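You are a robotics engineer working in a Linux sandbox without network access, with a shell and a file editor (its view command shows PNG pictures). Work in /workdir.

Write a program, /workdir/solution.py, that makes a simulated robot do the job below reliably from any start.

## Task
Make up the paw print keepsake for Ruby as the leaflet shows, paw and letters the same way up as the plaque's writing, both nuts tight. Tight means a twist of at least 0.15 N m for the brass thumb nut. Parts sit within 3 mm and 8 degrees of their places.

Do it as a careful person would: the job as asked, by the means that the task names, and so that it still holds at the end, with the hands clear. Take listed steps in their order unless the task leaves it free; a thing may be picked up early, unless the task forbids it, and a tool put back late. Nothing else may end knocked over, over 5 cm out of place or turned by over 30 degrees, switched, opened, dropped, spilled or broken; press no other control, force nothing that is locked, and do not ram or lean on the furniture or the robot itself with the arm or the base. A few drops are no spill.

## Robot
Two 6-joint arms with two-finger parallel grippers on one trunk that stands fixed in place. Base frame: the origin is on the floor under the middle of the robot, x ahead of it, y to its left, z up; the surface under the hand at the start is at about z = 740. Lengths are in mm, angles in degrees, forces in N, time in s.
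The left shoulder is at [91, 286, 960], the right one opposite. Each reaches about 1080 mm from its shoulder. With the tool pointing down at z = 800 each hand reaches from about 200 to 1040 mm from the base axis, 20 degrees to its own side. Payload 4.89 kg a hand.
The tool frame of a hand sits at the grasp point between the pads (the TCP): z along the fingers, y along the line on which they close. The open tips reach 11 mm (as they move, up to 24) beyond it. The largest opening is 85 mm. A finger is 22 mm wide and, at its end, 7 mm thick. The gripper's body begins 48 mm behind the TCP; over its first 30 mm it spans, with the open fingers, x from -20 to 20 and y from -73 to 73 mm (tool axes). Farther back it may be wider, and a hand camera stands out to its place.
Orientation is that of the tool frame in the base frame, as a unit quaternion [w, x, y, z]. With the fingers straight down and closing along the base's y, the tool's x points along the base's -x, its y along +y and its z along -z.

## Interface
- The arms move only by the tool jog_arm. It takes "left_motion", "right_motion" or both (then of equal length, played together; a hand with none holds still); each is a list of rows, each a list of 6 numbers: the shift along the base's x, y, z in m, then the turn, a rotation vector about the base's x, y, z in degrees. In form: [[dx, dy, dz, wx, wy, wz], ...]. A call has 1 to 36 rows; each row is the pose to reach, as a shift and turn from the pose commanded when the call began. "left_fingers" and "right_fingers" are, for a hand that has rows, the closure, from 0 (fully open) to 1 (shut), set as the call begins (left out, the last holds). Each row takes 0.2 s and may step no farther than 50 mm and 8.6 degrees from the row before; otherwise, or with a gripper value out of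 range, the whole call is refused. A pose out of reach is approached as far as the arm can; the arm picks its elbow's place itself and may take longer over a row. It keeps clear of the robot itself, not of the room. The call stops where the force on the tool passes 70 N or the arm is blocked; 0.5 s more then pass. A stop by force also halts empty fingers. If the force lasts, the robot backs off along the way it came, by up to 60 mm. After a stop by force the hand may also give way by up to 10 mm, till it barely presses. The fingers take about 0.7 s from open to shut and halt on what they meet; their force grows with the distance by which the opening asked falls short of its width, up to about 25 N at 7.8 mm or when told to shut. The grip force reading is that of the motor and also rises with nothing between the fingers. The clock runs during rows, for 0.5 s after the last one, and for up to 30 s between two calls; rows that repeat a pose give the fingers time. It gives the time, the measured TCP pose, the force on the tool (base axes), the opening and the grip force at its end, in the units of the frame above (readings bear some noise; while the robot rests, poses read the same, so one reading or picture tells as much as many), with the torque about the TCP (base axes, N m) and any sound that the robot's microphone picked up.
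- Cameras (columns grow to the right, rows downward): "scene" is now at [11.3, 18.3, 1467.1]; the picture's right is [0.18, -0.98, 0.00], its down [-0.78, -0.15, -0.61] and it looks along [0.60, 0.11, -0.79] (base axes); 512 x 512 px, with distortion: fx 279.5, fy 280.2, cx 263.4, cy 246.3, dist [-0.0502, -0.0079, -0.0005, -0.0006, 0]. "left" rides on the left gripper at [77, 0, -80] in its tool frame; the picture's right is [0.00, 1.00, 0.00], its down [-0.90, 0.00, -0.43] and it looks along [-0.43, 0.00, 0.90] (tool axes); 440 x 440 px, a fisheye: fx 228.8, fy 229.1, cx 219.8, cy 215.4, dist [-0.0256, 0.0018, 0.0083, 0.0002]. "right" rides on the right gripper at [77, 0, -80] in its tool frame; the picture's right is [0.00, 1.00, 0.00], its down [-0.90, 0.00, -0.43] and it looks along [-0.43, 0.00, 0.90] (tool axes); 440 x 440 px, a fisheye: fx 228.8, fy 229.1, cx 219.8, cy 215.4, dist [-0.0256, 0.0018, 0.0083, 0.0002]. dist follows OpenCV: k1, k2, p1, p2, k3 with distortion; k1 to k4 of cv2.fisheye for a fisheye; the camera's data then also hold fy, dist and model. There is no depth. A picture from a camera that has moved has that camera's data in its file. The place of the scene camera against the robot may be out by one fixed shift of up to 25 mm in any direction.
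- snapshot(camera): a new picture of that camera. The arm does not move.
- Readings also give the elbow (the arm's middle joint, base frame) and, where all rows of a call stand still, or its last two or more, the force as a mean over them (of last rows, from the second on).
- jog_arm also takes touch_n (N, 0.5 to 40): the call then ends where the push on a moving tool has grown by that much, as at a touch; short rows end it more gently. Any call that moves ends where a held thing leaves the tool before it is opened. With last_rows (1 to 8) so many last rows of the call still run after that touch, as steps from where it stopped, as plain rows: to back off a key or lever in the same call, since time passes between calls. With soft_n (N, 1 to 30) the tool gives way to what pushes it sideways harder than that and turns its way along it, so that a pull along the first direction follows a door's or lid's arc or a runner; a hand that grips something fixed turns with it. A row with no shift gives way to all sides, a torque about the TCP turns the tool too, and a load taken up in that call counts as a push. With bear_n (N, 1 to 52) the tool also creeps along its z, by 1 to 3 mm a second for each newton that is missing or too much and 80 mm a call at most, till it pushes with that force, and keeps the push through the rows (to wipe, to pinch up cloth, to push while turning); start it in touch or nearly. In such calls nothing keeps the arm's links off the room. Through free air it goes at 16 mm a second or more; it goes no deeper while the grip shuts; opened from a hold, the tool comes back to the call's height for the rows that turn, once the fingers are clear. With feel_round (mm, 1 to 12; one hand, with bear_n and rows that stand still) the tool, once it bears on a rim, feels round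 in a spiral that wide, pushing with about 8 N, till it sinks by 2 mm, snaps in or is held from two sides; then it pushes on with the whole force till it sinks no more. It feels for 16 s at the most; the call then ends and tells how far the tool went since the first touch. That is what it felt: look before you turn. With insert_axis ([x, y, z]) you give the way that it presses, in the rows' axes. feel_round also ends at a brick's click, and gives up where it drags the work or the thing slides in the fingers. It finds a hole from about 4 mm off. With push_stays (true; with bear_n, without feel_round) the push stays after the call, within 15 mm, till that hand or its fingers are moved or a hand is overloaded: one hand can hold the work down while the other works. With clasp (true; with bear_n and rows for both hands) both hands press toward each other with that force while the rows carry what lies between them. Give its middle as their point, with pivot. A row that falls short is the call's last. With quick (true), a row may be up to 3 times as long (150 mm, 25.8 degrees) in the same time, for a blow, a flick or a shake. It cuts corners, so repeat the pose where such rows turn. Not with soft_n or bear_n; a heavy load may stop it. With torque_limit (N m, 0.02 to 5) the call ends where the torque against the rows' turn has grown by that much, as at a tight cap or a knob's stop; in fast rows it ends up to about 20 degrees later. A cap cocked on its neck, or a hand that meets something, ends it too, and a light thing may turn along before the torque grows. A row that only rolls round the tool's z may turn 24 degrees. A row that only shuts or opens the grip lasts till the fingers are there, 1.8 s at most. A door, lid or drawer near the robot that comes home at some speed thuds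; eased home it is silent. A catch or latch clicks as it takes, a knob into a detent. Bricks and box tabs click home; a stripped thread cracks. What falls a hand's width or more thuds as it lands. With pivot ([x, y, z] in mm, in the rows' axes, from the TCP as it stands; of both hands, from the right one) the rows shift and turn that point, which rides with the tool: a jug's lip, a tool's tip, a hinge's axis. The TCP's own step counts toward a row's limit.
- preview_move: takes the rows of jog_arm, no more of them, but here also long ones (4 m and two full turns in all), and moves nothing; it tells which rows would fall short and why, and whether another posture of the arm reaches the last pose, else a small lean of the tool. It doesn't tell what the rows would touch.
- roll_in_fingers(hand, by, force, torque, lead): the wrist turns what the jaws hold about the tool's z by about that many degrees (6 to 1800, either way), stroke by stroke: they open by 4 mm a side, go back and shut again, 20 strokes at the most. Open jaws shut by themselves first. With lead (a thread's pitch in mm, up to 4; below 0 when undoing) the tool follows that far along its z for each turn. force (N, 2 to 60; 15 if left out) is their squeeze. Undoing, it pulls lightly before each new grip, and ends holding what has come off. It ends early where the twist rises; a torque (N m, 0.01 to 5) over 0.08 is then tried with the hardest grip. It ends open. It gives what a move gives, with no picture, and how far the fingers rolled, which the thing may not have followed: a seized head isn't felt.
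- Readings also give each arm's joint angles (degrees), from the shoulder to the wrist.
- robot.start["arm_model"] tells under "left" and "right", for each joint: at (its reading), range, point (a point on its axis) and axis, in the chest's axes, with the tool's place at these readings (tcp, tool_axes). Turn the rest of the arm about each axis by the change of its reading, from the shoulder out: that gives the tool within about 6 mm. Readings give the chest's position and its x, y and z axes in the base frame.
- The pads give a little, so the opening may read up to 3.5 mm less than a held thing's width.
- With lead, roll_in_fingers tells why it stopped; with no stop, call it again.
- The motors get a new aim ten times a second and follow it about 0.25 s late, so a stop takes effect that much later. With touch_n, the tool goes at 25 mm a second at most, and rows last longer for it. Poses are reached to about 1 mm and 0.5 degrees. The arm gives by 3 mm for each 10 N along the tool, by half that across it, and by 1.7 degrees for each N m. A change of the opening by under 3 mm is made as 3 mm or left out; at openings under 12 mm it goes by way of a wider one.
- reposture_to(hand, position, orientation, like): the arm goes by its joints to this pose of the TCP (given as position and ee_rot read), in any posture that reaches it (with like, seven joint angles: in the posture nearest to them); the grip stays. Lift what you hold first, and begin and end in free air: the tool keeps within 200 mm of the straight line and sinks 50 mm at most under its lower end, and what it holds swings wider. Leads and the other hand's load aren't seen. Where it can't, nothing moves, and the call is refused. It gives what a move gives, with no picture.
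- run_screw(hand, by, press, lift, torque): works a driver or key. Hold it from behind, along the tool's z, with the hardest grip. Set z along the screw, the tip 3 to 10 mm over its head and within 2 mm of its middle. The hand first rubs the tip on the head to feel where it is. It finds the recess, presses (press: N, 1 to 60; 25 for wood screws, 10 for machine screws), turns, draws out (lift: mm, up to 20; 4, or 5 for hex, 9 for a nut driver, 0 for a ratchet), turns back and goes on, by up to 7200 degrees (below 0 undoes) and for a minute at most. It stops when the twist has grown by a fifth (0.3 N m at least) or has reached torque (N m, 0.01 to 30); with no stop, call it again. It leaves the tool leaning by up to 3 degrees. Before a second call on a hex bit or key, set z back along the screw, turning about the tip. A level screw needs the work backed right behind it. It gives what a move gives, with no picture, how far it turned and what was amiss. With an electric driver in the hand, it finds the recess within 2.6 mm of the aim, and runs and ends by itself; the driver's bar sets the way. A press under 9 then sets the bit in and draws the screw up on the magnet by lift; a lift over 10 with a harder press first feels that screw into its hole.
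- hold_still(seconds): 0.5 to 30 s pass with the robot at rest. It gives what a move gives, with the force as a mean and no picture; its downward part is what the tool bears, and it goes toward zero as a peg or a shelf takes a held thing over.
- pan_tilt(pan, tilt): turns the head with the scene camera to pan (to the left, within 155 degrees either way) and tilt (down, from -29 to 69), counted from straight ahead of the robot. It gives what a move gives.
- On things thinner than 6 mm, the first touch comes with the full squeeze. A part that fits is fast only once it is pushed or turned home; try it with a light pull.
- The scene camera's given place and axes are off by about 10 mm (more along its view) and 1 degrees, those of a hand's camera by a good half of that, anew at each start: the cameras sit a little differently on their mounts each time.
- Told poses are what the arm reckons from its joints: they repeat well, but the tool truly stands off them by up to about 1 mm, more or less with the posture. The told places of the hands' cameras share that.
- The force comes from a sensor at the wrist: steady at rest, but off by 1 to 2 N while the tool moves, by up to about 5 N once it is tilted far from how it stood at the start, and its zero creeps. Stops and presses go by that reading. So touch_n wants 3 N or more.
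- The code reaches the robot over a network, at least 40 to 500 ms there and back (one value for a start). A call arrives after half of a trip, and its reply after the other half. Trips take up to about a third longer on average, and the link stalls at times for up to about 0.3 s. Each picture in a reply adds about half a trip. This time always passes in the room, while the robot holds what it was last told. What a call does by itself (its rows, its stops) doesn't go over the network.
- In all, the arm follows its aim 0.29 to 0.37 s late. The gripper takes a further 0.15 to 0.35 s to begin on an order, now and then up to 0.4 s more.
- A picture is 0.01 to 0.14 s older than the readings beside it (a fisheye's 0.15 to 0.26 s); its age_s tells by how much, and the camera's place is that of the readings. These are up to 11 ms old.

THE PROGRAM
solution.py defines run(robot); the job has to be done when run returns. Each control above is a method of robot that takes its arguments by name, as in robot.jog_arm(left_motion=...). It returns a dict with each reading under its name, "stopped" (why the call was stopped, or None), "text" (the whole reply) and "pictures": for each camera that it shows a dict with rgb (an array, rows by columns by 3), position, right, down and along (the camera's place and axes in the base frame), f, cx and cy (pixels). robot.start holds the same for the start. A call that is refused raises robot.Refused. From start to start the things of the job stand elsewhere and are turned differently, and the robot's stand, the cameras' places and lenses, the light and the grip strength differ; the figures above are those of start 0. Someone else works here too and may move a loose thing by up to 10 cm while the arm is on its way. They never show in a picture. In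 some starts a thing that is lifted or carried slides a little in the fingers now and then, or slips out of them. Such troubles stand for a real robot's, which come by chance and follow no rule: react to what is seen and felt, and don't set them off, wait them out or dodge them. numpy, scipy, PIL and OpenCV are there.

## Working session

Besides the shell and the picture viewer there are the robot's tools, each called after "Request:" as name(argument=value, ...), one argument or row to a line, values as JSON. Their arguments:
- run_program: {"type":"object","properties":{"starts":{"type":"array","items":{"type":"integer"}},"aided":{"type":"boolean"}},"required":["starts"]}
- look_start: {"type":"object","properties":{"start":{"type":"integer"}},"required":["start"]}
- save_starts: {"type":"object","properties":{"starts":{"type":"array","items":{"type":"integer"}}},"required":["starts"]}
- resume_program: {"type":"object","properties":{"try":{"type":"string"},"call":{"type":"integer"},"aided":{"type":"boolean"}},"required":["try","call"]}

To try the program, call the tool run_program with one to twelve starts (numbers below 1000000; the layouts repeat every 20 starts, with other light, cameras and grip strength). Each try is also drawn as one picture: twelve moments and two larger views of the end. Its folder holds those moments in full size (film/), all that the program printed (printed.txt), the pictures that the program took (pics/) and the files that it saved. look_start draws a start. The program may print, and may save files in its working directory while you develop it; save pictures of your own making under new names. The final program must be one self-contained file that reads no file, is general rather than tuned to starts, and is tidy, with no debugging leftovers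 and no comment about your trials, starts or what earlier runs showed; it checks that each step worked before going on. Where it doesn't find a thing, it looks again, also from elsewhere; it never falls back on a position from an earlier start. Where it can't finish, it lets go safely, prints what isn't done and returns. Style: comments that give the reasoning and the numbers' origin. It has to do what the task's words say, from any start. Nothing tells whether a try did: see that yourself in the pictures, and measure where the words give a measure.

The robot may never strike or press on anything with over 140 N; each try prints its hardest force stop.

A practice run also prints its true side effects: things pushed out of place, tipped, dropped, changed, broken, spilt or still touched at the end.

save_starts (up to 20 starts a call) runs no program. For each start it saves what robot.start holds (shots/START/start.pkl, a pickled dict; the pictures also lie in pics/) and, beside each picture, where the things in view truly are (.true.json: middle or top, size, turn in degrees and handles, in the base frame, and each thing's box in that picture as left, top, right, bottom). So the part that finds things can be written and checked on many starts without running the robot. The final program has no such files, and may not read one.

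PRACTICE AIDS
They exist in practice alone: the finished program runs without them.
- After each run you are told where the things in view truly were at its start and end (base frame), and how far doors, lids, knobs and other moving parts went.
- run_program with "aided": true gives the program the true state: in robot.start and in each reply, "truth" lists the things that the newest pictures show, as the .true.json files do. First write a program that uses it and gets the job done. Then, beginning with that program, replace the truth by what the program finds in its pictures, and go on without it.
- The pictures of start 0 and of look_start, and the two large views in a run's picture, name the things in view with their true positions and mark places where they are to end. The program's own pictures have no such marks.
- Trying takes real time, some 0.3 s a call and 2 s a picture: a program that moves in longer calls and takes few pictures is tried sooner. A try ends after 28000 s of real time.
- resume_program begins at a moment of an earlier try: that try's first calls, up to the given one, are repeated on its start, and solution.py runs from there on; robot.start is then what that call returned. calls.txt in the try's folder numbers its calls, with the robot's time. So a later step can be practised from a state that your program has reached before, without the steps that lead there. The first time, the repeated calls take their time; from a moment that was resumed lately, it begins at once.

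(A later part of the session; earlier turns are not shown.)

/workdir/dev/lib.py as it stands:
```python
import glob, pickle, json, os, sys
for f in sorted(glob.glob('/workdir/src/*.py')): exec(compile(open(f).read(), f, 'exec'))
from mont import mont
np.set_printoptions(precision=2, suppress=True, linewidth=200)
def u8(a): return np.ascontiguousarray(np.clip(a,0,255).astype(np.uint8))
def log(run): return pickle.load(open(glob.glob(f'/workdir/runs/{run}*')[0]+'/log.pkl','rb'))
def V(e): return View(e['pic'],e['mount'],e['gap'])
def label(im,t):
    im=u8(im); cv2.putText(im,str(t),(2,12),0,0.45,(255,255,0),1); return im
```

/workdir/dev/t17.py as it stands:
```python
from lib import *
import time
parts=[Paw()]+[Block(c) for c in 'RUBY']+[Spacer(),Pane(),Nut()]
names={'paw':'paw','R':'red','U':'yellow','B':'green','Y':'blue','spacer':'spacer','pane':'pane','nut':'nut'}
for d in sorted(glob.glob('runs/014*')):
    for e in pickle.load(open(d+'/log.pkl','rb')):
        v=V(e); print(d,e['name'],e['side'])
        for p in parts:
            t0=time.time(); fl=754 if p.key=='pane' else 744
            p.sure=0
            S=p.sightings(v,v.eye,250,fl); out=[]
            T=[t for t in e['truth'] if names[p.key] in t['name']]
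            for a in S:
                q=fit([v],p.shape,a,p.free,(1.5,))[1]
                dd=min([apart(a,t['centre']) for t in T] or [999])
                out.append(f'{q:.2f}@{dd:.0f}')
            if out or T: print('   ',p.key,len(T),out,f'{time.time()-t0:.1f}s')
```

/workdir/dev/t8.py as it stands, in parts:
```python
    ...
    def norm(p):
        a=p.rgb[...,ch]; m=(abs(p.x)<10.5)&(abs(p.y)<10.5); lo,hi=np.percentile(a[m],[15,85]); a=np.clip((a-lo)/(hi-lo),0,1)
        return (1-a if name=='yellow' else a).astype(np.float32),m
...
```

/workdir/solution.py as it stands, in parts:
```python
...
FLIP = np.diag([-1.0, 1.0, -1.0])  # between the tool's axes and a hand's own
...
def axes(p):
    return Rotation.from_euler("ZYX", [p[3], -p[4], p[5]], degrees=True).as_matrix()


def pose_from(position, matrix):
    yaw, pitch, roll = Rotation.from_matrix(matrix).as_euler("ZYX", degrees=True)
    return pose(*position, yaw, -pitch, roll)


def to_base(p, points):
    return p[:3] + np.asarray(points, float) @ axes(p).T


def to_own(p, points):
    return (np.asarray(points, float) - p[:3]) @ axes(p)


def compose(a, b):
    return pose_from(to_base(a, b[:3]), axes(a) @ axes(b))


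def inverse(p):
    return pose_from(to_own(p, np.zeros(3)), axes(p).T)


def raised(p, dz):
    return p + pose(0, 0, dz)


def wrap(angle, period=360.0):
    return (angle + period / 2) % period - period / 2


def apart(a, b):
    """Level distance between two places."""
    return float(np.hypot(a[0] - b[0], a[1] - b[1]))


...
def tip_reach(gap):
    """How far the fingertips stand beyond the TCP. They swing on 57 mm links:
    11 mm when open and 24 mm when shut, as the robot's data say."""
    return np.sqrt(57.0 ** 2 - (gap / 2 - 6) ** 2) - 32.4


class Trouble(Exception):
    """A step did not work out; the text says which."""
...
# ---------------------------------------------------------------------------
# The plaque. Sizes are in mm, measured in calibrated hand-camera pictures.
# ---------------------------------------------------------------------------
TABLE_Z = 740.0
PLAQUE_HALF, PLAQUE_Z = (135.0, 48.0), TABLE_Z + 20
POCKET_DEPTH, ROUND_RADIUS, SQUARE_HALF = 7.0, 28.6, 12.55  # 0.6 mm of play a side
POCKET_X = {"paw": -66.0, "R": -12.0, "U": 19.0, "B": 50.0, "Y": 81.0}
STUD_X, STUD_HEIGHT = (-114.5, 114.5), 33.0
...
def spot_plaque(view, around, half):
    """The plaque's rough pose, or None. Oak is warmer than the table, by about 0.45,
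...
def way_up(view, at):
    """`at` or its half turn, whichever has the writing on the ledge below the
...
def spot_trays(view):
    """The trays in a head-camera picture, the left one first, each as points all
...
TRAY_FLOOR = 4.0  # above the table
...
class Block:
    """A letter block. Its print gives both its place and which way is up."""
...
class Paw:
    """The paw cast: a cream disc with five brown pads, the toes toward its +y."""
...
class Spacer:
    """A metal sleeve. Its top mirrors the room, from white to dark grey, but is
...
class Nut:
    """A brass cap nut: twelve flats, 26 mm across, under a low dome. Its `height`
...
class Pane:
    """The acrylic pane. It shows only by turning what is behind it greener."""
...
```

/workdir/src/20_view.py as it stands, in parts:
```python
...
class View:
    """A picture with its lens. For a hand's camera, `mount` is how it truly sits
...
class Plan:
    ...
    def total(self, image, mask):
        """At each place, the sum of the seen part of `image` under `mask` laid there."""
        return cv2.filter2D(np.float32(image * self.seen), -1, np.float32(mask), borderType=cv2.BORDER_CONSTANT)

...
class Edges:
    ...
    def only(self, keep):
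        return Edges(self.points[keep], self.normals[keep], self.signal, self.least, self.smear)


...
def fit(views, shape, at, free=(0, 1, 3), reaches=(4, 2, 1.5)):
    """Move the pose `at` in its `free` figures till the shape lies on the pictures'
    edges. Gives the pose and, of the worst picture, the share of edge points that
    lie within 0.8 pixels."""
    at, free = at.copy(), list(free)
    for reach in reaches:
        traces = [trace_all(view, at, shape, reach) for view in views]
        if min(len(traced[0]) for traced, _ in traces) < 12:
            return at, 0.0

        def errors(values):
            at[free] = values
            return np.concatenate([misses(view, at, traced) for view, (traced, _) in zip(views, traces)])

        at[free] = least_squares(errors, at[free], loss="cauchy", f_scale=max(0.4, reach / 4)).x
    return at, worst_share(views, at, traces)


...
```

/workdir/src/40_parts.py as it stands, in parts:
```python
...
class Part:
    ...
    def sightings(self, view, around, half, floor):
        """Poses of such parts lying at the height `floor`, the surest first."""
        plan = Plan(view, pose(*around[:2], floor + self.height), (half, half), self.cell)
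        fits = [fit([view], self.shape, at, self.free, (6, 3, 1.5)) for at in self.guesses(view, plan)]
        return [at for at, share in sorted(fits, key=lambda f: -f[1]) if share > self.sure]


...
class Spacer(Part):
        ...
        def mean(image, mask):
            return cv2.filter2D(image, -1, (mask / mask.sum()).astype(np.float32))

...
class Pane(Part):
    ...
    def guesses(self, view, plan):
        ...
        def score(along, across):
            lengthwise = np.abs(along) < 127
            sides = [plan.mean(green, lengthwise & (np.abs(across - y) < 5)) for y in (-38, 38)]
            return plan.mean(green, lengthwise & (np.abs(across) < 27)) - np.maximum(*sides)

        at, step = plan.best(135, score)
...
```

View /workdir/tmp/m.png

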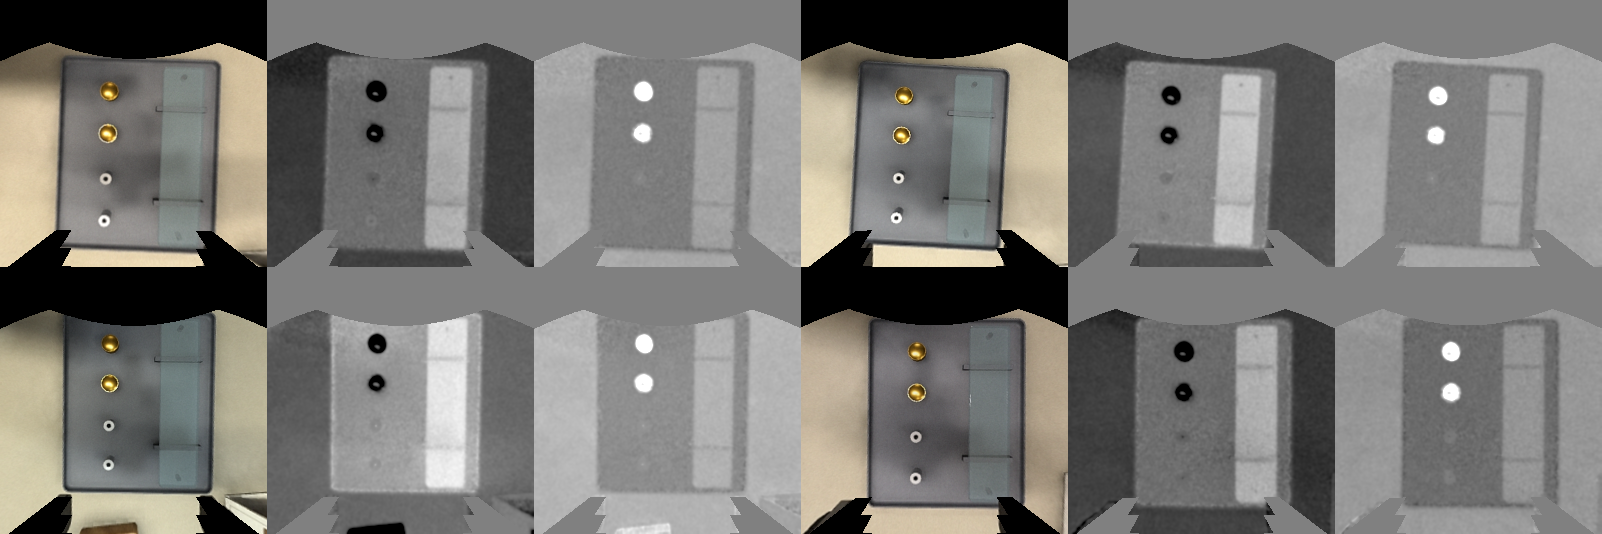

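```bash
cd /workdir; python3 - <<'E'
p='src/40_parts.py'; s=open(p).read()
s=s.replace('''            lengthwise = np.abs(along) < 127
            sides = [plan.mean(green, lengthwise & (np.abs(across - y) < 5)) for y in (-38, 38)]
            return plan.mean(green, lengthwise & (np.abs(across) < 27)) - np.maximum(*sides)
''','''            inside, *sides = [(np.abs(along) < 127) & (np.abs(across - y) < half) for y, half in ((0, 27), (-38, 5), (38, 5))]
            beside = np.maximum(*(plan.mean(green, side) for side in sides))
            return (plan.total(green, inside) - beside * plan.total(1, inside)) / inside.sum()
''')
open(p,'w').write(s)
E
python3 dev/t17.py | grep -E "pane|runs" | paste - -
```

```text
runs/014_start1 tray left	    pane 1 ['0.13@528'] 0.7s
runs/014_start1 plaque left	    pane 1 ['0.28@534'] 0.7s
runs/014_start1 tray right	    pane 1 ['0.48@12'] 0.7s
runs/014_start23 tray left	    pane 1 ['0.47@497'] 0.7s
runs/014_start23 plaque left	    pane 1 ['0.49@490'] 0.7s
runs/014_start23 tray right	    pane 1 ['0.79@13'] 0.7s
runs/014_start47 tray left	    pane 1 ['0.13@539'] 0.7s
runs/014_start47 plaque left	    pane 1 ['0.22@523'] 0.7s
runs/014_start47 tray right	    pane 1 ['0.81@9'] 0.7s
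runs/014_start71 tray left	    pane 1 ['0.32@503'] 0.7s
runs/014_start71 plaque left	    pane 1 ['0.07@426'] 0.8s
runs/014_start71 tray right	    pane 1 ['0.46@24'] 0.7s
```

```bash
cd /workdir; cat > src/50_hand.py <<'E'


# ---------------------------------------------------------------------------
# A hand
# ---------------------------------------------------------------------------

CLEAR_Z = 830.0  # a TCP this high passes over the studs (793) and the nuts on them


class Hand:
    """One arm with its gripper and camera. Its poses are in the frame of the
    camera's told places, so that what it sees and where it goes share one error."""

    def __init__(self, robot, side):
        self.robot, self.side, self.reply = robot, side, robot.start
        self.out = 1 if side == "left" else -1  # the sign of y on its own side
        self.yaw = -90.0 * self.out  # its working yaw keeps the camera off the other hand
        self.mount, self.lift = np.zeros(6), 0.0
        self.bias = np.zeros(3)  # the position reading less the place that the camera tells
        self.aim = self.look().hand  # the commanded pose, from which a call's rows count
        self.dither = np.random.default_rng(0)

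    def reading(self, name):
        return self.reply[f"{self.side}_{name}"]

    @property
    def gap(self):
        return self.reading("finger_gap")

    @property
    def pose(self):
        w, x, y, z = self.reading("ee_rot")
        at = pose_from(self.reading("position") - self.bias, Rotation.from_quat([x, y, z, w]).as_matrix() @ FLIP)
        at[3] = self.aim[3] + wrap(at[3] - self.aim[3])
        return at

    def look(self):
        view = View(self.robot.snapshot(camera=self.side)["pictures"][self.side], self.mount, self.gap, self.lift)
        self.bias = self.reading("position") - view.hand[:3]
        return view

    def add_lift(self, dz):
        """From now on, count this hand's heights as that much higher."""
        self.lift += dz
        self.bias[2] -= dz
        self.aim = raised(self.aim, dz)

    def motion(self, poses):
        turns = [Rotation.from_matrix(axes(p) @ axes(self.aim).T).as_rotvec(degrees=True) for p in poses]
        return {f"{self.side}_motion": [[float(v) for v in (*(p[:3] - self.aim[:3]) / 1000, *turn)]
                                        for p, turn in zip(poses, turns)]}

    def reaches(self, target):
        poses = [self.aim + share * (target - self.aim) for share in (0.25, 0.5, 0.75, 1)]
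        return "every row is in reach" in self.robot.preview_move(**self.motion(poses))["text"]

    def within_reach(self, target):
        """The pose, drawn in to where an upright tool reaches: 890 mm from the arm's first axis."""
        root = np.array([60.0, 420.0 * self.out])
        return pose(*(root + (target[:2] - root) * min(1, 890 / apart(target, root))), *target[2:])

    def play(self, poses, **options):
        """Run through poses, 0.2 s each. Gives why the call stopped, or None."""
        self.reply = self.robot.jog_arm(**self.motion(poses), **options)
        self.aim = poses[-1].copy()
        if self.reply["stopped"] or "bear_n" in options:
            self.aim = self.pose
        return self.reply["stopped"]

    def go(self, target, step=40.0, **options):
        """Move straight to a pose, by `step` mm or 7 degrees a row at the most, easing
        in and out. Yaw runs through 0, never round the back, where the wrist ends.
        Gives why it stopped short, or None."""
        start, way = self.aim, target - self.aim
        count = int(np.ceil(max(np.linalg.norm(way[:3]) / step, np.linalg.norm(way[3:]) / 7, 0.01)))
        pace = np.ones(1) if count == 1 else np.r_[0.4, np.ones(count - 1), 0.6, 0.25]
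        # The arm lags by 0.4 s and a picture by 0.3 s more: two rows at rest see to both.
        poses = [start + share * way for share in np.cumsum(pace) / pace.sum()] + [target] * 2
        for i in range(0, len(poses), 24):  # 24 rows stay under half a turn
            stopped = self.play(poses[i:i + 24], **options)
            if stopped:
                return stopped
        return None

    def move(self, target, step=40.0):
        """Go through free air."""
        stopped = self.go(target, step)
        if stopped:
            raise Trouble(f"the {self.side} hand was {stopped}")

    def rise(self, z):
        if self.aim[2] < z - 1:
            self.move(pose(*self.aim[:2], z, *self.aim[3:]), 15)

    def travel(self, target, clear=CLEAR_Z, step=40.0):
        """Go up to the height `clear`, across, and down to the target."""
        if apart(self.aim, target) > 10 or np.abs(self.aim - target)[3:].max() > 5:
            self.rise(clear)
            self.move(raised(target, max(clear - target[2], 0)), step)
        if np.abs(self.aim - target).max() > 0.01:
            self.move(target, 20)

    def lower(self, z):
        """Feel straight down toward a height, and tell how far above it the hand ends. The
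        force reading jumps by a few N on the way, so a touch counts once the hand gains no more."""
        target = pose(*self.aim[:2], z, *self.aim[3:])
        for _ in range(8):
            before = self.pose[2]
            if not self.go(target, 2.5, touch_n=5) or before - self.pose[2] < 0.7 or self.pose[2] < z + 1.5:
                break
        return self.pose[2] - z

    def settle(self, target, points):
        """Come to a pose so that `points` in the hand's frame stand as exactly as can be.
        The joints move in steps of about 1 mm at the tool, so the hand takes new runs at it,
        each with a slightly other lean, till one ends near enough."""
        self.move(target, 10)
        for run in range(12):
            if np.linalg.norm((to_base(self.pose, points) - to_base(target, points))[:, :2], axis=1).max() < 0.25 + 0.03 * run:
                break
            self.aim = self.aim + 0.3 * (self.pose - self.aim)  # the true command drifts from ours
            trial = target + pose(0, 0, 0, *self.dither.uniform(-0.2, 0.2, 3))
            self.play([raised(trial, 2), trial, trial])

    def set_gap(self, gap):
        """Open or shut the fingers; 0 grips what lies between them."""
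        self.play([self.aim] * 3, **{f"{self.side}_fingers": float(np.clip(1 - gap / 85, 0, 1))})

    def screw(self, by, torque):
        """Turn a nut clockwise along its thread (M6: 1 mm a turn). Tells whether the twist rose to `torque`."""
        self.reply = self.robot.roll_in_fingers(hand=self.side, by=by, force=15, torque=torque, lead=1.0)
        self.aim = self.pose
        return "rose to the torque" in (self.reply["stopped"] or "")
E
cat > src/60_job.py <<'E'


# ---------------------------------------------------------------------------
# The job
# ---------------------------------------------------------------------------

CARRY_Z = PLAQUE_Z + STUD_HEIGHT + 6  # a carried part's foot: just over the studs
RAILS = 14.0  # the pane lies on two rails in its tray, this far above the table
NUT_SEAT = Spacer.height + Pane.height  # a tight nut's foot above the plaque
TRIES = 6


class Job:
    def __init__(self, robot):
        self.robot = robot
        self.left, self.right = Hand(robot, "left"), Hand(robot, "right")
        self.plaque = self.work_spot = None
        self.trays = {}  # each hand's tray, as points all over it
        self.letters = [(Paw(), POCKET_X["paw"])] + [(Block(c), POCKET_X[c]) for c in "RUBY"]
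        self.hardware = [(Spacer(), x) for x in STUD_X] + [(Pane(), 0.0)] + [(Nut(), x) for x in STUD_X]
        self.done = []  # (part, its seat's x on the plaque)
        self.taken = {}  # for each hand that holds a part: the part and the grip that took it

    def run(self):
        self.survey()
        self.insist(self.left, self.bring_plaque)
        for part, x in self.letters:
            self.insist(self.left, self.install, part, x)
        self.park(self.left)
        self.insist(self.right, self.calibrate)
        for part, x in self.hardware:
            self.insist(self.right, self.install, part, x)
        self.insist(self.right, self.tighten, self.left)
        self.insist(self.left, self.tighten, self.right)

    def insist(self, hand, step, *details):
        """Do a step; after a trouble, let go and begin it anew."""
        for self.attempt in range(TRIES):
            try:
                return step(hand, *details)
            except Trouble as trouble:
                print(f"Try {self.attempt + 1} of {TRIES}: {trouble}.")
                self.let_go(hand)
        raise Trouble(f"{TRIES} tries at one step failed")

    def park(self, hand):
        """Out of the head camera's view and the other hand's way."""
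        hand.rise(CLEAR_Z + 40)
        hand.move(pose(450, 560 * hand.out, 1020))

    # -- The table ----------------------------------------------------------

    def survey(self):
        """Find the plaque and the trays with the head camera."""
        self.park(self.left)
        self.park(self.right)
        for pan, tilt in ((5, 42), (20, 48), (-10, 48), (5, 32), (5, 55)):
            self.robot.pan_tilt(pan=pan, tilt=tilt)
            view = View(self.robot.snapshot(camera="scene")["pictures"]["scene"])
            self.plaque, (trays, table) = spot_plaque(view, (750, 0), (450, 750)), spot_trays(view)
            if self.plaque is not None and len(trays) == 2:
                break
        else:
            raise Trouble("the plaque and its two trays are not to be seen")
        # The head camera may be out by several cm; the plaque, seen by hand, tells by how much.
        rough = self.plaque
        self.find_plaque(self.left)
        shift = self.plaque[:3] - rough[:3]
        self.trays = {self.left: trays[0] + shift, self.right: trays[1] + shift}
        # Both hands work well midway between the trays. The plaque needs 143 mm to turn in.
        y = np.mean([tray[:, 1].mean() for tray in self.trays.values()])
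        tray_front = min(np.percentile(tray[:, 0], 1) for tray in self.trays.values())
        table_front = np.percentile((table + shift)[np.abs(table[:, 1] - y) < 150, 0], 1)
        self.work_spot = pose(max(tray_front - 160, table_front + 70), y, PLAQUE_Z, -90)
        dbg('survey', rough, self.plaque, self.work_spot, tray_front, table_front)  # dev

    # -- The plaque ---------------------------------------------------------

    def plaque_shape(self):
        return plaque_shape([part.key for part, x in self.letters if (part, x) not in self.done])

    def find_plaque(self, hand):
        """Look for the plaque from high up, round where it last was."""
        for dx, dy, z in ((0, 0, 930), (-80, 0, 1000), (0, 120, 1000), (0, -120, 1000)):
            hand.travel(hand.within_reach(pose(self.plaque[0] + 20 + dx, self.plaque[1] + dy, z)))
            view = hand.look()
            at = spot_plaque(view, view.eye, (320, 320))
            if at is not None:
                at, share = fit([view], plaque_shape(()), at, (0, 1, 2, 3), (12, 6, 3, 1.5))
                dbg('find_plaque', at, share)  # dev
                at = way_up(view, at) if share > 0.4 else None
            if at is not None:
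                self.plaque = pose(*at[:2], PLAQUE_Z, wrap(at[3]))
                return
        raise Trouble("the plaque is not to be seen")

    def calibrate(self, hand):
        """Fix the hand camera's true mount and the plaque's pose, both to about 0.2 mm."""
        self.find_plaque(hand)
        views = []
        for dx, yaw, lean in ((-20, -hand.yaw, 0), (-20, 0, 0), (-40, 0, 20), (-20, hand.yaw, 0)):
            hand.travel(hand.within_reach(pose(self.plaque[0] + dx, self.plaque[1], 860, yaw, lean)))
            views.append(hand.look())
        mount, at, share = calibrate(views, self.plaque, self.plaque_shape())
        dbg('calibrate', mount, at, share)  # dev
        if share < 0.6:
            raise Trouble("the views of the plaque disagree")
        hand.mount, self.plaque = mount, raised(at, PLAQUE_Z - at[2])
        hand.add_lift(PLAQUE_Z - at[2])

    def track_plaque(self, view):
        """Bring the plaque's pose up to date; False if it is no longer there."""
        shape = self.plaque_shape()
        at, share = fit([view], shape, self.plaque, reaches=(6, 3, 1.5))
        # The long sides fit wherever the plaque has slid along them, so the cross edges must too.
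        crosswise = fit([view], lambda eye: [e.only(np.abs(e.normals[:, 0]) > 0.7) for e in shape(eye)], at, (), (1.5,))[1]
        dbg('track', at - self.plaque, share, crosswise)  # dev
        if min(share, crosswise) < 0.5:
            return False
        self.plaque = at
        return True

    def come_over(self, hand, goal, clear=CLEAR_Z, step=40.0):
        """Go to goal(), a pose that depends on the plaque's, and look. If someone has
        moved the plaque, find it again and follow it."""
        for _ in range(3):
            hand.travel(goal(), clear, step)
            view = hand.look()
            if self.track_plaque(view):
                return view
            self.find_plaque(hand)
        raise Trouble("the plaque is not where it was seen")

    def bring_plaque(self, hand):
        """Slide the plaque to the work spot, where both hands reach all of it. It is too
        wide for the jaws, so they pinch the wall between a letter's pocket and its edge."""
        self.calibrate(hand)
        if apart(self.plaque, self.work_spot) < 30 and abs(wrap(self.plaque[3] - self.work_spot[3])) < 10:
            return
        wall, middle = PLAQUE_HALF[1] - SQUARE_HALF, (PLAQUE_HALF[1] + SQUARE_HALF) / 2
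        depth = tip_reach(wall) - 4  # the TCP above the plaque, with the tips 4 mm in
        grips = [pose(POCKET_X[c], middle * side, depth, yaw) for c in "RUBY" for side in (1, -1) for yaw in (0, 180)]
        grips = [g for g in grips if abs(compose(self.plaque, g)[3]) < 135]
        grips.sort(key=lambda g: abs(compose(self.plaque, g)[3] - compose(self.work_spot, g)[3]) + abs(g[0]))
        grip = next((g for g in grips if hand.reaches(raised(compose(self.plaque, g), 50))), None)
        if grip is None:
            raise Trouble("the plaque is out of reach")
        hand.set_gap(wall + 10)
        self.come_over(hand, lambda: raised(compose(self.plaque, grip), 50))
        start = compose(self.plaque, grip)
        hand.move(raised(start, 10), 20)
        if hand.lower(start[2]) > 1.5:
            raise Trouble("the fingers did not get into the plaque's pocket")
        hand.set_gap(0)
        if abs(hand.gap - wall + 1) > 3:
            raise Trouble("the fingers missed the plaque's wall")
        # First straight out from between the trays, then round.
        pulled = raised(start, 0) + pose(self.work_spot[0] - self.plaque[0], 0, 0)
        self.plaque = self.work_spot.copy()
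        hand.move(pulled, 20)
        hand.move(compose(self.work_spot, grip), 20)
        self.let_go(hand)
        self.calibrate(hand)
        if apart(self.plaque, self.work_spot) > 30 or abs(wrap(self.plaque[3] - self.work_spot[3])) > 10:
            raise Trouble("the plaque is not at the work spot")

    # -- Taking a part ------------------------------------------------------

    def loose(self, view, part):
        """Sightings of a kind of part, but for those that are in their seats."""
        floor = TABLE_Z + (RAILS if isinstance(part, Pane) else TRAY_FLOOR)
        seats = [to_base(self.plaque, [x, 0, 0]) for other, x in self.done if other.key == part.key]
        return [at for at in part.sightings(view, view.eye, 220, floor) if all(apart(at, s) > 30 for s in seats)]

    def find(self, hand, part):
        """A loose part's rough pose and the view that shows it. The hand looks over
        its tray first, then between there and the plaque, then all round."""
        tray = self.trays[hand].mean(0)
        between = (tray + self.plaque[:3]) / 2
        places = [tray, between, self.plaque[:3]] + [tray + d for d in ((-130, 0, 0), (0, -130, 0), (0, 130, 0), (100, 0, 0))]
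        for place in places:
            # The camera stands 77 mm behind the TCP and sees a little more ahead than behind.
            hand.travel(hand.within_reach(pose(place[0], place[1] - 55 * hand.out, 915, hand.yaw)))
            hand.set_gap(85) if hand.gap < 80 else None
            view = hand.look()
            found = self.loose(view, part)
            dbg('find', part.key, found)  # dev
            if found:
                return found[self.attempt % len(found)], view
        raise Trouble(f"the {part.name} is not to be seen")

    def grip_on(self, part, at, yaw, lean):
        """The hand's pose that takes a part. A leaning finger's corner is its lowest point."""
        tips = to_base(pose(*at[:3], yaw), [-part.grip_x, 0, part.grip_z - part.height + 11 * np.sin(np.radians(lean))])
        return compose(pose(*tips, yaw, lean), pose(0, 0, tip_reach(part.width)))

    def choose_grip(self, hand, part, at):
        """A yaw and a lean with which the hand reaches the part and can seat it."""
        turns = (0, 180) if part.symmetry else (0, 30, -30, 60, -60, 90, -90)
        yaws = [wrap((at[3] if part.symmetry else hand.yaw) + turn) for turn in turns]
        ways = [(yaw, lean) for yaw in yaws for lean in (0, 12, 24) if abs(yaw) < 135]
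        ways.sort(key=lambda way: abs(way[0] - hand.yaw) + 3 * way[1])
        for yaw, lean in ways:
            # With room to spare, so that the arm is not at full stretch.
            if hand.reaches(self.grip_on(part, at, yaw, lean) + pose(8, 0, 45)):
                return yaw, lean
        raise Trouble(f"the {part.name} is out of reach")

    def pick(self, hand, part):
        """Take a part. Gives its pose in the hand's frame."""
        at, view = self.find(hand, part)
        yaw, lean = self.choose_grip(hand, part, at)
        # One view from straight above and one from the side together give its height too.
        hand.travel(hand.within_reach(pose(*to_base(pose(*at[:3], yaw), [77, 0, 0])[:2], CLEAR_Z, yaw)))
        views = [hand.look()]
        at = fit(views, part.shape, at, part.free, (10, 5, 2))[0]
        hand.travel(raised(self.grip_on(part, at, yaw, lean), 35))
        views.append(hand.look())
        at, share = fit(views, part.shape, at, part.free + (2,), (8, 4, 2, 1.5))
        dbg('located', at, share, yaw, lean)  # dev
        if share < part.sure:
            raise Trouble(f"the {part.name} is not where it was seen")
        if part.symmetry:
            yaw += wrap(at[3] - yaw, 180)
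        grip = self.grip_on(part, at, yaw, lean)
        hand.set_gap(part.width + 16)
        hand.move(raised(grip, part.height), 20)
        if hand.lower(grip[2]) > 1.5:
            raise Trouble(f"the fingers met something beside the {part.name}")
        hand.set_gap(0)
        self.taken[hand] = (part, hand.aim)
        if not self.holds(hand, part):
            raise Trouble(f"the fingers missed the {part.name}")
        view = hand.look()
        gripped, share = fit([view], part.shape, at, part.free)
        dbg('gripped', gripped - at, share, compose(inverse(view.hand), gripped), hand.gap)  # dev
        return compose(inverse(view.hand), gripped)

    def holds(self, hand, part):
        return -3.5 < hand.gap - part.width < 1.5  # the pads give by up to 3.5 mm

    def let_go(self, hand):
        """Leave the hand empty, open and clear. A part goes back where it came from."""
        part, grip = self.taken.pop(hand, (None, None))
        if part and self.holds(hand, part):
            hand.travel(raised(grip, 12), CARRY_Z + 50, 25)
            hand.lower(grip[2] - 1)
        if hand.gap < 80:
            hand.set_gap(hand.gap + 12)
        hand.rise(CLEAR_Z)

    # -- Seating a part -----------------------------------------------------

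    def install(self, hand, part, x):
        """Take a part and put it in its seat, at that x on the plaque."""
        held = self.pick(hand, part)
        half_turns = (0, 180) if part.symmetry < 360 else (0,)
        turn = min(half_turns, key=lambda t: abs(compose(self.plaque + pose(0, 0, 0, t), inverse(held))[3] - hand.yaw))

        def goal(foot):
            return compose(compose(self.plaque, pose(x, 0, foot + part.height, turn)), inverse(held))

        if not part.symmetry:
            held[3] = 0
        high = goal(CARRY_Z - PLAQUE_Z)[2]
        for foot in sorted({CARRY_Z - PLAQUE_Z, part.entry + 6}, reverse=True):
            view = self.come_over(hand, lambda: goal(foot), high, 25)
            if not self.holds(hand, part):
                raise Trouble(f"the {part.name} slipped out")
            now, share = fit([view], part.shape, compose(view.hand, held), part.free)
            slide = to_own(view.hand, now[:3]) - held[:3]
            dbg('hover', slide, wrap(now[3] - compose(view.hand, held)[3]), share, hand.gap)  # dev
            if share < part.sure or np.linalg.norm(slide) > 1.2:
                raise Trouble(f"the {part.name} slid in the fingers")
        guides = to_base(held, [[g, 0, -part.height] for g in part.guides])
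        for dx, dy in ((0, 0), (0, 0), (0.7, 0), (-0.7, 0), (0, 0.7), (0, -0.7)):
            hand.settle(goal(part.entry + 1.5) + pose(dx, dy, 0), guides)
            short = hand.lower(goal(part.rest)[2] - 1) - 1
            dbg('lowered', short, hand.pose - goal(part.rest))  # dev
            if short < 1.2:
                break
            hand.rise(goal(part.entry + 3)[2])
            self.track_plaque(hand.look())
        else:
            raise Trouble(f"the {part.name} does not go into its seat")
        del self.taken[hand]
        if isinstance(part, Nut):
            self.run_down(hand)
        else:
            hand.set_gap(part.width + 12)
        self.done.append((part, x))
        hand.rise(hand.aim[2] + 40)
        view = hand.look()
        self.track_plaque(view)
        seat = compose(self.plaque, pose(x, 0, (NUT_SEAT if isinstance(part, Nut) else part.rest) + part.height))
        at, share = fit([view], part.shape, seat, part.free)
        dbg('seated', at - seat, share)  # dev

    # -- The nuts -----------------------------------------------------------

    def run_down(self, hand):
        """Spin a nut down till it bears on the pane, six turns away. The twist is kept
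        well under the 0.17 N m at which the loose plaque would turn along."""
        for _ in range(5):
            seated = hand.screw(720, 0.1)
            dbg('screw', seated, hand.pose, hand.reply['fingers rolled'], hand.reply['stopped'])  # dev
            if seated:
                return
        raise Trouble("the thumb nut does not draw tight")

    def tighten(self, hand, helper):
        """Tighten the nut on the hand's side, while the helper keeps the plaque from turning."""
        nut, x = Nut(), -STUD_X[1] * hand.out
        self.park(hand)
        # The helper's fingers straddle the pane's other end, their tips halfway down the spacer.
        brace = pose(77 * hand.out, 0, Spacer.height / 2 + tip_reach(Pane.width), helper.yaw + 90)
        helper.set_gap(Pane.width + 16)
        self.come_over(helper, lambda: raised(compose(self.plaque, brace), 45))
        helper.move(raised(compose(self.plaque, brace), 22), 20)
        if helper.lower(compose(self.plaque, brace)[2]) > 1.5:
            raise Trouble("the fingers did not get round the pane")
        helper.set_gap(Pane.width + 3)

        def grip():
            return self.grip_on(nut, compose(self.plaque, pose(x, 0, NUT_SEAT + nut.height)), hand.yaw, 0)

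        hand.set_gap(nut.width + 16)
        self.come_over(hand, lambda: raised(grip(), 35), CLEAR_Z + 40)
        hand.settle(raised(grip(), 14), [[0, 0, 0]])
        if hand.lower(grip()[2]) > 1.5:
            raise Trouble("the fingers did not get round the thumb nut")
        # The pads ride over the nut's corners at about 0.25 N m, which limits the first
        # stroke. The second one then has to meet a twist well over the 0.15 N m asked for.
        hand.screw(90, 0.35)
        dbg('ratchet', hand.pose, hand.reply['fingers rolled'], hand.reply['stopped'])  # dev
        tight = hand.screw(90, 0.2)
        dbg('tight', tight, hand.pose, hand.reply['fingers rolled'], hand.reply['stopped'])  # dev
        tight = tight or hand.screw(90, 0.17)
        self.let_go(hand)
        self.let_go(helper)
        if not tight:
            raise Trouble("the thumb nut did not show its twist")


def run(robot):
    job = Job(robot)
    try:
        job.run()
        print("The keepsake is made up and both nuts are tight.")
    except Trouble as trouble:
        print(f"Not finished: {trouble}.")
    for hand in (job.left, job.right):
        job.let_go(hand)
        job.park(hand)
E
python3 - <<'E'
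p='/workdir/src/20_view.py'; s=open(p).read()
s=s.replace('''        at[free] = least_squares(errors, at[free], loss="cauchy", f_scale=max(0.4, reach / 4)).x
''','''        if free:
            at[free] = least_squares(errors, at[free], loss="cauchy", f_scale=max(0.4, reach / 4)).x
''').replace('''in traces) < 12:''','''in traces) < 6:''')
open(p,'w').write(s)
E
cat > dev/hooks.py <<'E'


import pickle, time, sys, traceback
np.set_printoptions(precision=2, suppress=True, linewidth=200)
LOG = []
STATE = {'t': 0, 'job': None}
def dbg(*a):
    print(f"[{STATE['t']:.0f} #{len(LOG)-1}]", *[round(float(x), 2) if isinstance(x, (float, np.floating)) else x for x in a])
class Spy:
    def __init__(self, robot): self.robot = robot; self.start = robot.start; self.last = None; self.n = 0
    def __getattr__(self, name):
        f = getattr(self.robot, name)
        def call(**kw):
            r = f(**kw); self.last = r; self.n += 1
            if r.get('t') is not None: STATE['t'] = r['t']
            if name != 'preview_move':
                s = r.get('stopped')
                if s and 'changed by as much' not in s and 'rose to the torque' not in s: dbg('STOP', name, s[:200])
                extra = [l for l in r['text'].split('\n') if 'sound' in l.lower() or 'thud' in l or 'click' in l]
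                if extra: dbg('SOUND', extra)
            return r
        return call
_look = Hand.look
def look(self):
    v = _look(self); j = STATE['job']
    LOG.append(dict(name=sys._getframe(1).f_code.co_name, pic={k: x for k, x in v.lens.items() if k != 'rgb'}, gap=v.gap, mount=self.mount.copy(),
                    lift=self.lift, side=self.side, t=STATE['t'], call=self.robot.n, truth=self.robot.last.get('truth'),
                    plaque=None if j is None or j.plaque is None else j.plaque.copy(), done=[] if j is None else [(p.key, x) for p, x in j.done]))
    return v
Hand.look = look
_init = Job.__init__
def init(self, robot):
    _init(self, robot); STATE['job'] = self
Job.__init__ = init
_run = run
def run(robot):
    try: _run(Spy(robot))
    finally: pickle.dump(LOG, open('log.pkl', 'wb'))
E
cat > dev/build.sh <<'E'
#!/bin/bash
cd /workdir
if [ "$1" = final ]; then cat src/*.py | grep -v '# dev$' > solution.py; else cat src/*.py dev/hooks.py "$@" > solution.py; fi
python3 -c "import ast;ast.parse(open('solution.py').read())"
E
chmod +x dev/build.sh; dev/build.sh; wc -l solution.py
```

```text
1147 solution.py
```

Request:
run_program(
  starts=[21,43],
  aided=true,
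)

```text
start 21: the program ran to its end; ended at 1082 s after 592 calls; force stops 0; side effects: none; picture: runs/015_start21/film.png
truly, at the start (base frame, mm): oak plaque middle [826.0, 102.0, 767.0], turned -87.0 degrees; paw cast middle [905.0, 420.0, 752.0], turned -90.0 degrees; red letter block middle [790.0, 320.0, 753.0], turned -82.0 degrees; yellow letter block middle [795.0, 442.0, 753.0], turned -96.0 degrees; green letter block middle [900.0, 322.0, 753.0], turned -100.0 degrees; blue letter block middle [820.0, 380.0, 753.0], turned -85.0 degrees; acrylic pane middle [909.0, -241.0, 758.0], turned -88.0 degrees; spacer sleeve middle [799.0, -151.0, 752.0], turned -88.0 degrees; spacer sleeve middle [801.0, -211.0, 752.0], turned -88.0 degrees; brass thumb nut middle [804.0, -276.0, 751.0], turned -88.0 degrees; brass thumb nut middle [806.0, -337.0, 751.0], turned -88.0 degrees; keepsake parts tray middle [847.0, -244.0, 747.0], turned -88.0 degrees
truly, at the end (base frame, mm): oak plaque middle [569.0, 75.0, 767.0], turned -90.0 degrees; paw cast middle [570.0, 140.0, 761.0], turned -89.0 degrees; red letter block middle [570.0, 87.0, 762.0], turned -90.0 degrees; yellow letter block middle [569.0, 56.0, 762.0], turned -90.0 degrees; green letter block middle [569.0, 25.0, 762.0], turned -91.0 degrees; blue letter block middle [569.0, -6.0, 762.0], turned -90.0 degrees; acrylic pane middle [570.0, 75.0, 780.0], turned -90.0 degrees; spacer sleeve middle [569.0, -40.0, 768.0], turned 91.0 degrees; spacer sleeve middle [569.0, 189.0, 768.0], turned -88.0 degrees; brass thumb nut middle [801.0, -276.0, 758.0], turned -92.0 degrees; brass thumb nut middle [808.0, -337.0, 751.0], turned -76.0 degrees; teal t-shirt middle [684.0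, 696.0, 786.0], its own corners (two of the hem, then the upper outer ends) [[641.0, 597.0, 742.0], [660.0, 630.0, 741.0], [724.0, 599.0, 770.0], [710.0, 600.0, 744.0]], the middle of its top edge [706.0, 755.0, 819.0], 13% lying open
cated [ 803.03 -276.73  757.34    0.      0.      0.  ] 0.52 90.0 0
[882 #127] gripped [-0.01  0.47  0.    0.    0.    0.  ] 0.75 [  0.49  -0.07 -14.99 -90.09  -0.11  -0.09] 27.0
[891 #128] track [0.26 2.43 0.   0.05 0.   0.  ] 0.93 0.0
[896 #129] find_plaque [569.65  73.68 759.54  89.75   0.     0.  ] 0.99
[901 #130] track [ 0.01  2.21  0.   -0.09  0.    0.  ] 0.93 0.0
[907 #131] find_plaque [570.08  73.6  759.79  89.55   0.     0.  ] 0.96
[912 #132] track [-0.28  2.42  0.    0.11  0.    0.  ] 0.94 0.0
[917 #133] find_plaque [569.66  73.56 759.63  89.69   0.     0.  ] 1.0
Try 4 of 6: the plaque is not where it was seen.
[937 #134] find nut [array([ 806.7 , -338.73,  754.5 ,    0.  ,    0.  ,    0.  ]), array([ 803.75, -277.13,  754.5 ,    0.  ,    0.  ,    0.  ])]
[944 #136] located [ 807.86 -338.14  757.33    0.      0.      0.  ] 0.55 90.0 0
[952 #137] gripped [0.06 1.18 0.   0.   0.   0.  ] 0.6 [  0.95  -0.28 -15.05 -90.32  -0.17  -0.05] 26.2
[963 #138] track [  0.03 -10.52   0.     0.27   0.     0.  ] 1.0 0.0
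[968 #139] find_plaque [569.75  74.01 759.65  89.77   0.     0.  ] 1.0
[973 #140] track [ -1.06 -20.27   0.    -0.27   0.     0.  ] 1.0 0.0
[979 #141] find_plaque [569.6   73.95 759.81  89.79   0.     0.  ] 0.99
[983 #142] track [  0.95 -20.02   0.     0.43   0.     0.  ] 1.0 0.0
[989 #143] find_plaque [569.81  74.04 759.79  89.7    0.     0.  ] 1.0
Try 5 of 6: the plaque is not where it was seen.
[1010 #144] find nut [array([ 808.27, -339.18,  754.5 ,    0.  ,    0.  ,    0.  ]), array([ 804.28, -277.7 ,  754.5 ,    0.  ,    0.  ,    0.  ])]
[1017 #146] located [ 804.18 -276.77  757.46    0.      0.      0.  ] 0.57 90.0 0
[1026 #147] gripped [-0.31  0.57  0.    0.    0.    0.  ] 0.64 [  0.83  -0.34 -15.66 -89.6   -0.05  -0.22] 25.8
[1035 #148] track [ 0.18 -0.04  0.   -0.1   0.    0.  ] 0.94 0.0
[1041 #149] find_plaque [569.77  73.89 759.66  89.66   0.     0.  ] 1.0
[1045 #150] track [ 0.13  0.06  0.   -0.08  0.    0.  ] 0.94 0.0
[1051 #151] find_plaque [569.91  73.75 759.48  89.66   0.     0.  ] 1.0
[1056 #152] track [ 0.3   0.24  0.   -0.06  0.    0.  ] 0.95 0.0
[1061 #153] find_plaque [569.78  74.   759.52  89.68   0.     0.  ] 1.0
Try 6 of 6: the plaque is not where it was seen.
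[1068 #153] STOP jog_arm stopped in row 4 (right hand): the held thing left the tool; the commanded pose is now the measured one
Not finished: the right hand was stopped in row 4 (right hand): the held thing left the tool; the commanded pose is now the measured one.

start 43: the program ran to its end; ended at 308 s after 170 calls; force stops 0; side effects: none; picture: runs/015_start43/film.png
truly, at the start (base frame, mm): oak plaque middle [876.0, 137.0, 767.0], turned -7.0 degrees; paw cast middle [955.0, 470.0, 752.0], turned -90.0 degrees; red letter block middle [840.0, 370.0, 753.0], turned -82.0 degrees; yellow letter block middle [845.0, 492.0, 753.0], turned -96.0 degrees; green letter block middle [950.0, 372.0, 753.0], turned -100.0 degrees; blue letter block middle [870.0, 430.0, 753.0], turned -85.0 degrees; acrylic pane middle [960.0, -140.0, 758.0], turned -87.0 degrees; spacer sleeve middle [849.0, -50.0, 752.0], turned -87.0 degrees; spacer sleeve middle [852.0, -110.0, 752.0], turned -87.0 degrees; brass thumb nut middle [855.0, -175.0, 751.0], turned -87.0 degrees; brass thumb nut middle [858.0, -237.0, 751.0], turned -87.0 degrees; keepsake parts tray middle [898.0, -143.0, 747.0], turned -87.0 degrees
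truly, at the end (base frame, mm): oak plaque middle [636.0, 147.0, 767.0], turned -90.0 degrees; paw cast middle [957.0, 470.0, 752.0], turned -97.0 degrees; red letter block middle [840.0, 370.0, 753.0], turned -82.0 degrees; yellow letter block middle [845.0, 492.0, 753.0], turned -96.0 degrees; green letter block middle [950.0, 372.0, 753.0], turned -100.0 degrees; blue letter block middle [870.0, 430.0, 753.0], turned -85.0 degrees; acrylic pane middle [960.0, -140.0, 758.0], turned -87.0 degrees; spacer sleeve middle [849.0, -50.0, 752.0], turned -87.0 degrees; spacer sleeve middle [852.0, -110.0, 752.0], turned -87.0 degrees; brass thumb nut middle [855.0, -175.0, 751.0], turned -87.0 degrees; brass thumb nut middle [858.0, -237.0, 751.0], turned -87.0 degrees; teal t-shirt middle [734.0, 746.0, 786.0], its own corners (two of the hem, then the upper outer ends) [[691.0, 647.0, 742.0], [710.0, 680.0, 741.0], [774.0, 649.0, 770.0], [760.0, 650.0, 744.0]], the middle of its top edge [756.0, 805.0, 819.0], 13% lying open
 0.6  -0.21  0.   -0.04  0.    0.  ] 0.75 0.59
[107 #18] hover [-0.03  0.04  0.  ] 0.02 0.53 56.0
Try 1 of 6: the paw cast slid in the fingers.
[127 #19] find paw [array([954.08, 471.1 , 761.  , -89.56,  -0.  ,   0.  ])]
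[134 #21] located [954.7  470.99 759.93 -89.85  -0.     0.  ] 0.78 -89.56 0
[142 #22] gripped [ 0.59 -0.56  0.   -1.24  0.    0.  ] 0.57 [  0.16   0.28 -11.81  -1.16  -0.07   0.11] 56.0
[149 #23] track [-0.12  0.03  0.    0.    0.    0.  ] 0.75 0.59
[149 #23] hover [-0.1  0.1  0. ] -0.27 0.52 56.0
Try 2 of 6: the paw cast slid in the fingers.
[169 #24] find paw [array([954.02, 471.47, 761.  , -93.06,  -0.  ,   0.  ])]
[176 #26] located [954.59 471.33 760.16 -93.88  -0.     0.  ] 0.71 -93.06 0
[184 #27] gripped [ 0.71 -0.25  0.   -1.52  0.    0.  ] 0.57 [  0.36   0.33 -12.02  -1.39  -0.1    0.18] 56.0
[192 #28] track [-0.21  0.04  0.   -0.01  0.    0.  ] 0.74 0.56
[192 #28] hover [-0.05  0.04  0.  ] -0.0 0.5 56.0
Try 3 of 6: the paw cast slid in the fingers.
[212 #29] find paw [array([954.04, 470.87, 761.  , -92.79,  -0.  ,   0.  ])]
[218 #31] located [954.77 471.24 759.99 -93.54  -0.     0.  ] 0.71 -92.79 0
[227 #32] gripped [ 0.21 -0.67  0.   -0.87  0.    0.  ] 0.57 [  0.7    0.32 -12.33  -0.89   0.02   0.11] 56.0
[229 #32] STOP jog_arm stopped in row 7 (left hand): the held thing left the tool; the commanded pose is now the measured one
Try 4 of 6: the left hand was stopped in row 7 (left hand): the held thing left the tool; the commanded pose is now the measured one.
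[236 #33] find paw [array([957.4 , 471.26, 761.  , -87.89,  -0.  ,   0.  ])]
[243 #35] located [957.93 471.14 760.16 -88.5   -0.     0.  ] 0.65 -87.89 0
[251 #36] gripped [ 0.48 -0.51  0.   -1.44  0.    0.  ] 0.56 [  0.67   0.28 -12.54  -1.37   0.11   0.19] 56.0
[252 #36] STOP jog_arm stopped in row 6 (left hand): the held thing left the tool; the commanded pose is now the measured one
Try 5 of 6: the left hand was stopped in row 6 (left hand): the held thing left the tool; the commanded pose is now the measured one.
[260 #37] find paw [array([956.1 , 471.11, 761.  , -87.8 ,  -0.  ,   0.  ])]
[266 #39] located [956.69 471.31 760.04 -88.44  -0.     0.  ] 0.77 -87.8 0
[274 #40] gripped [-0.   -0.88  0.   -0.63  0.    0.  ] 0.6 [  1.31   0.26 -12.54  -0.79   0.13   0.14] 56.0
[282 #41] track [ 0.25 -0.12  0.    0.03  0.    0.  ] 0.74 0.57
[282 #41] hover [-1.32 -0.04 -0.  ] -5.08 0.61 56.0
Try 6 of 6: the paw cast slid in the fingers.
Not finished: 6 tries at one step failed.
```

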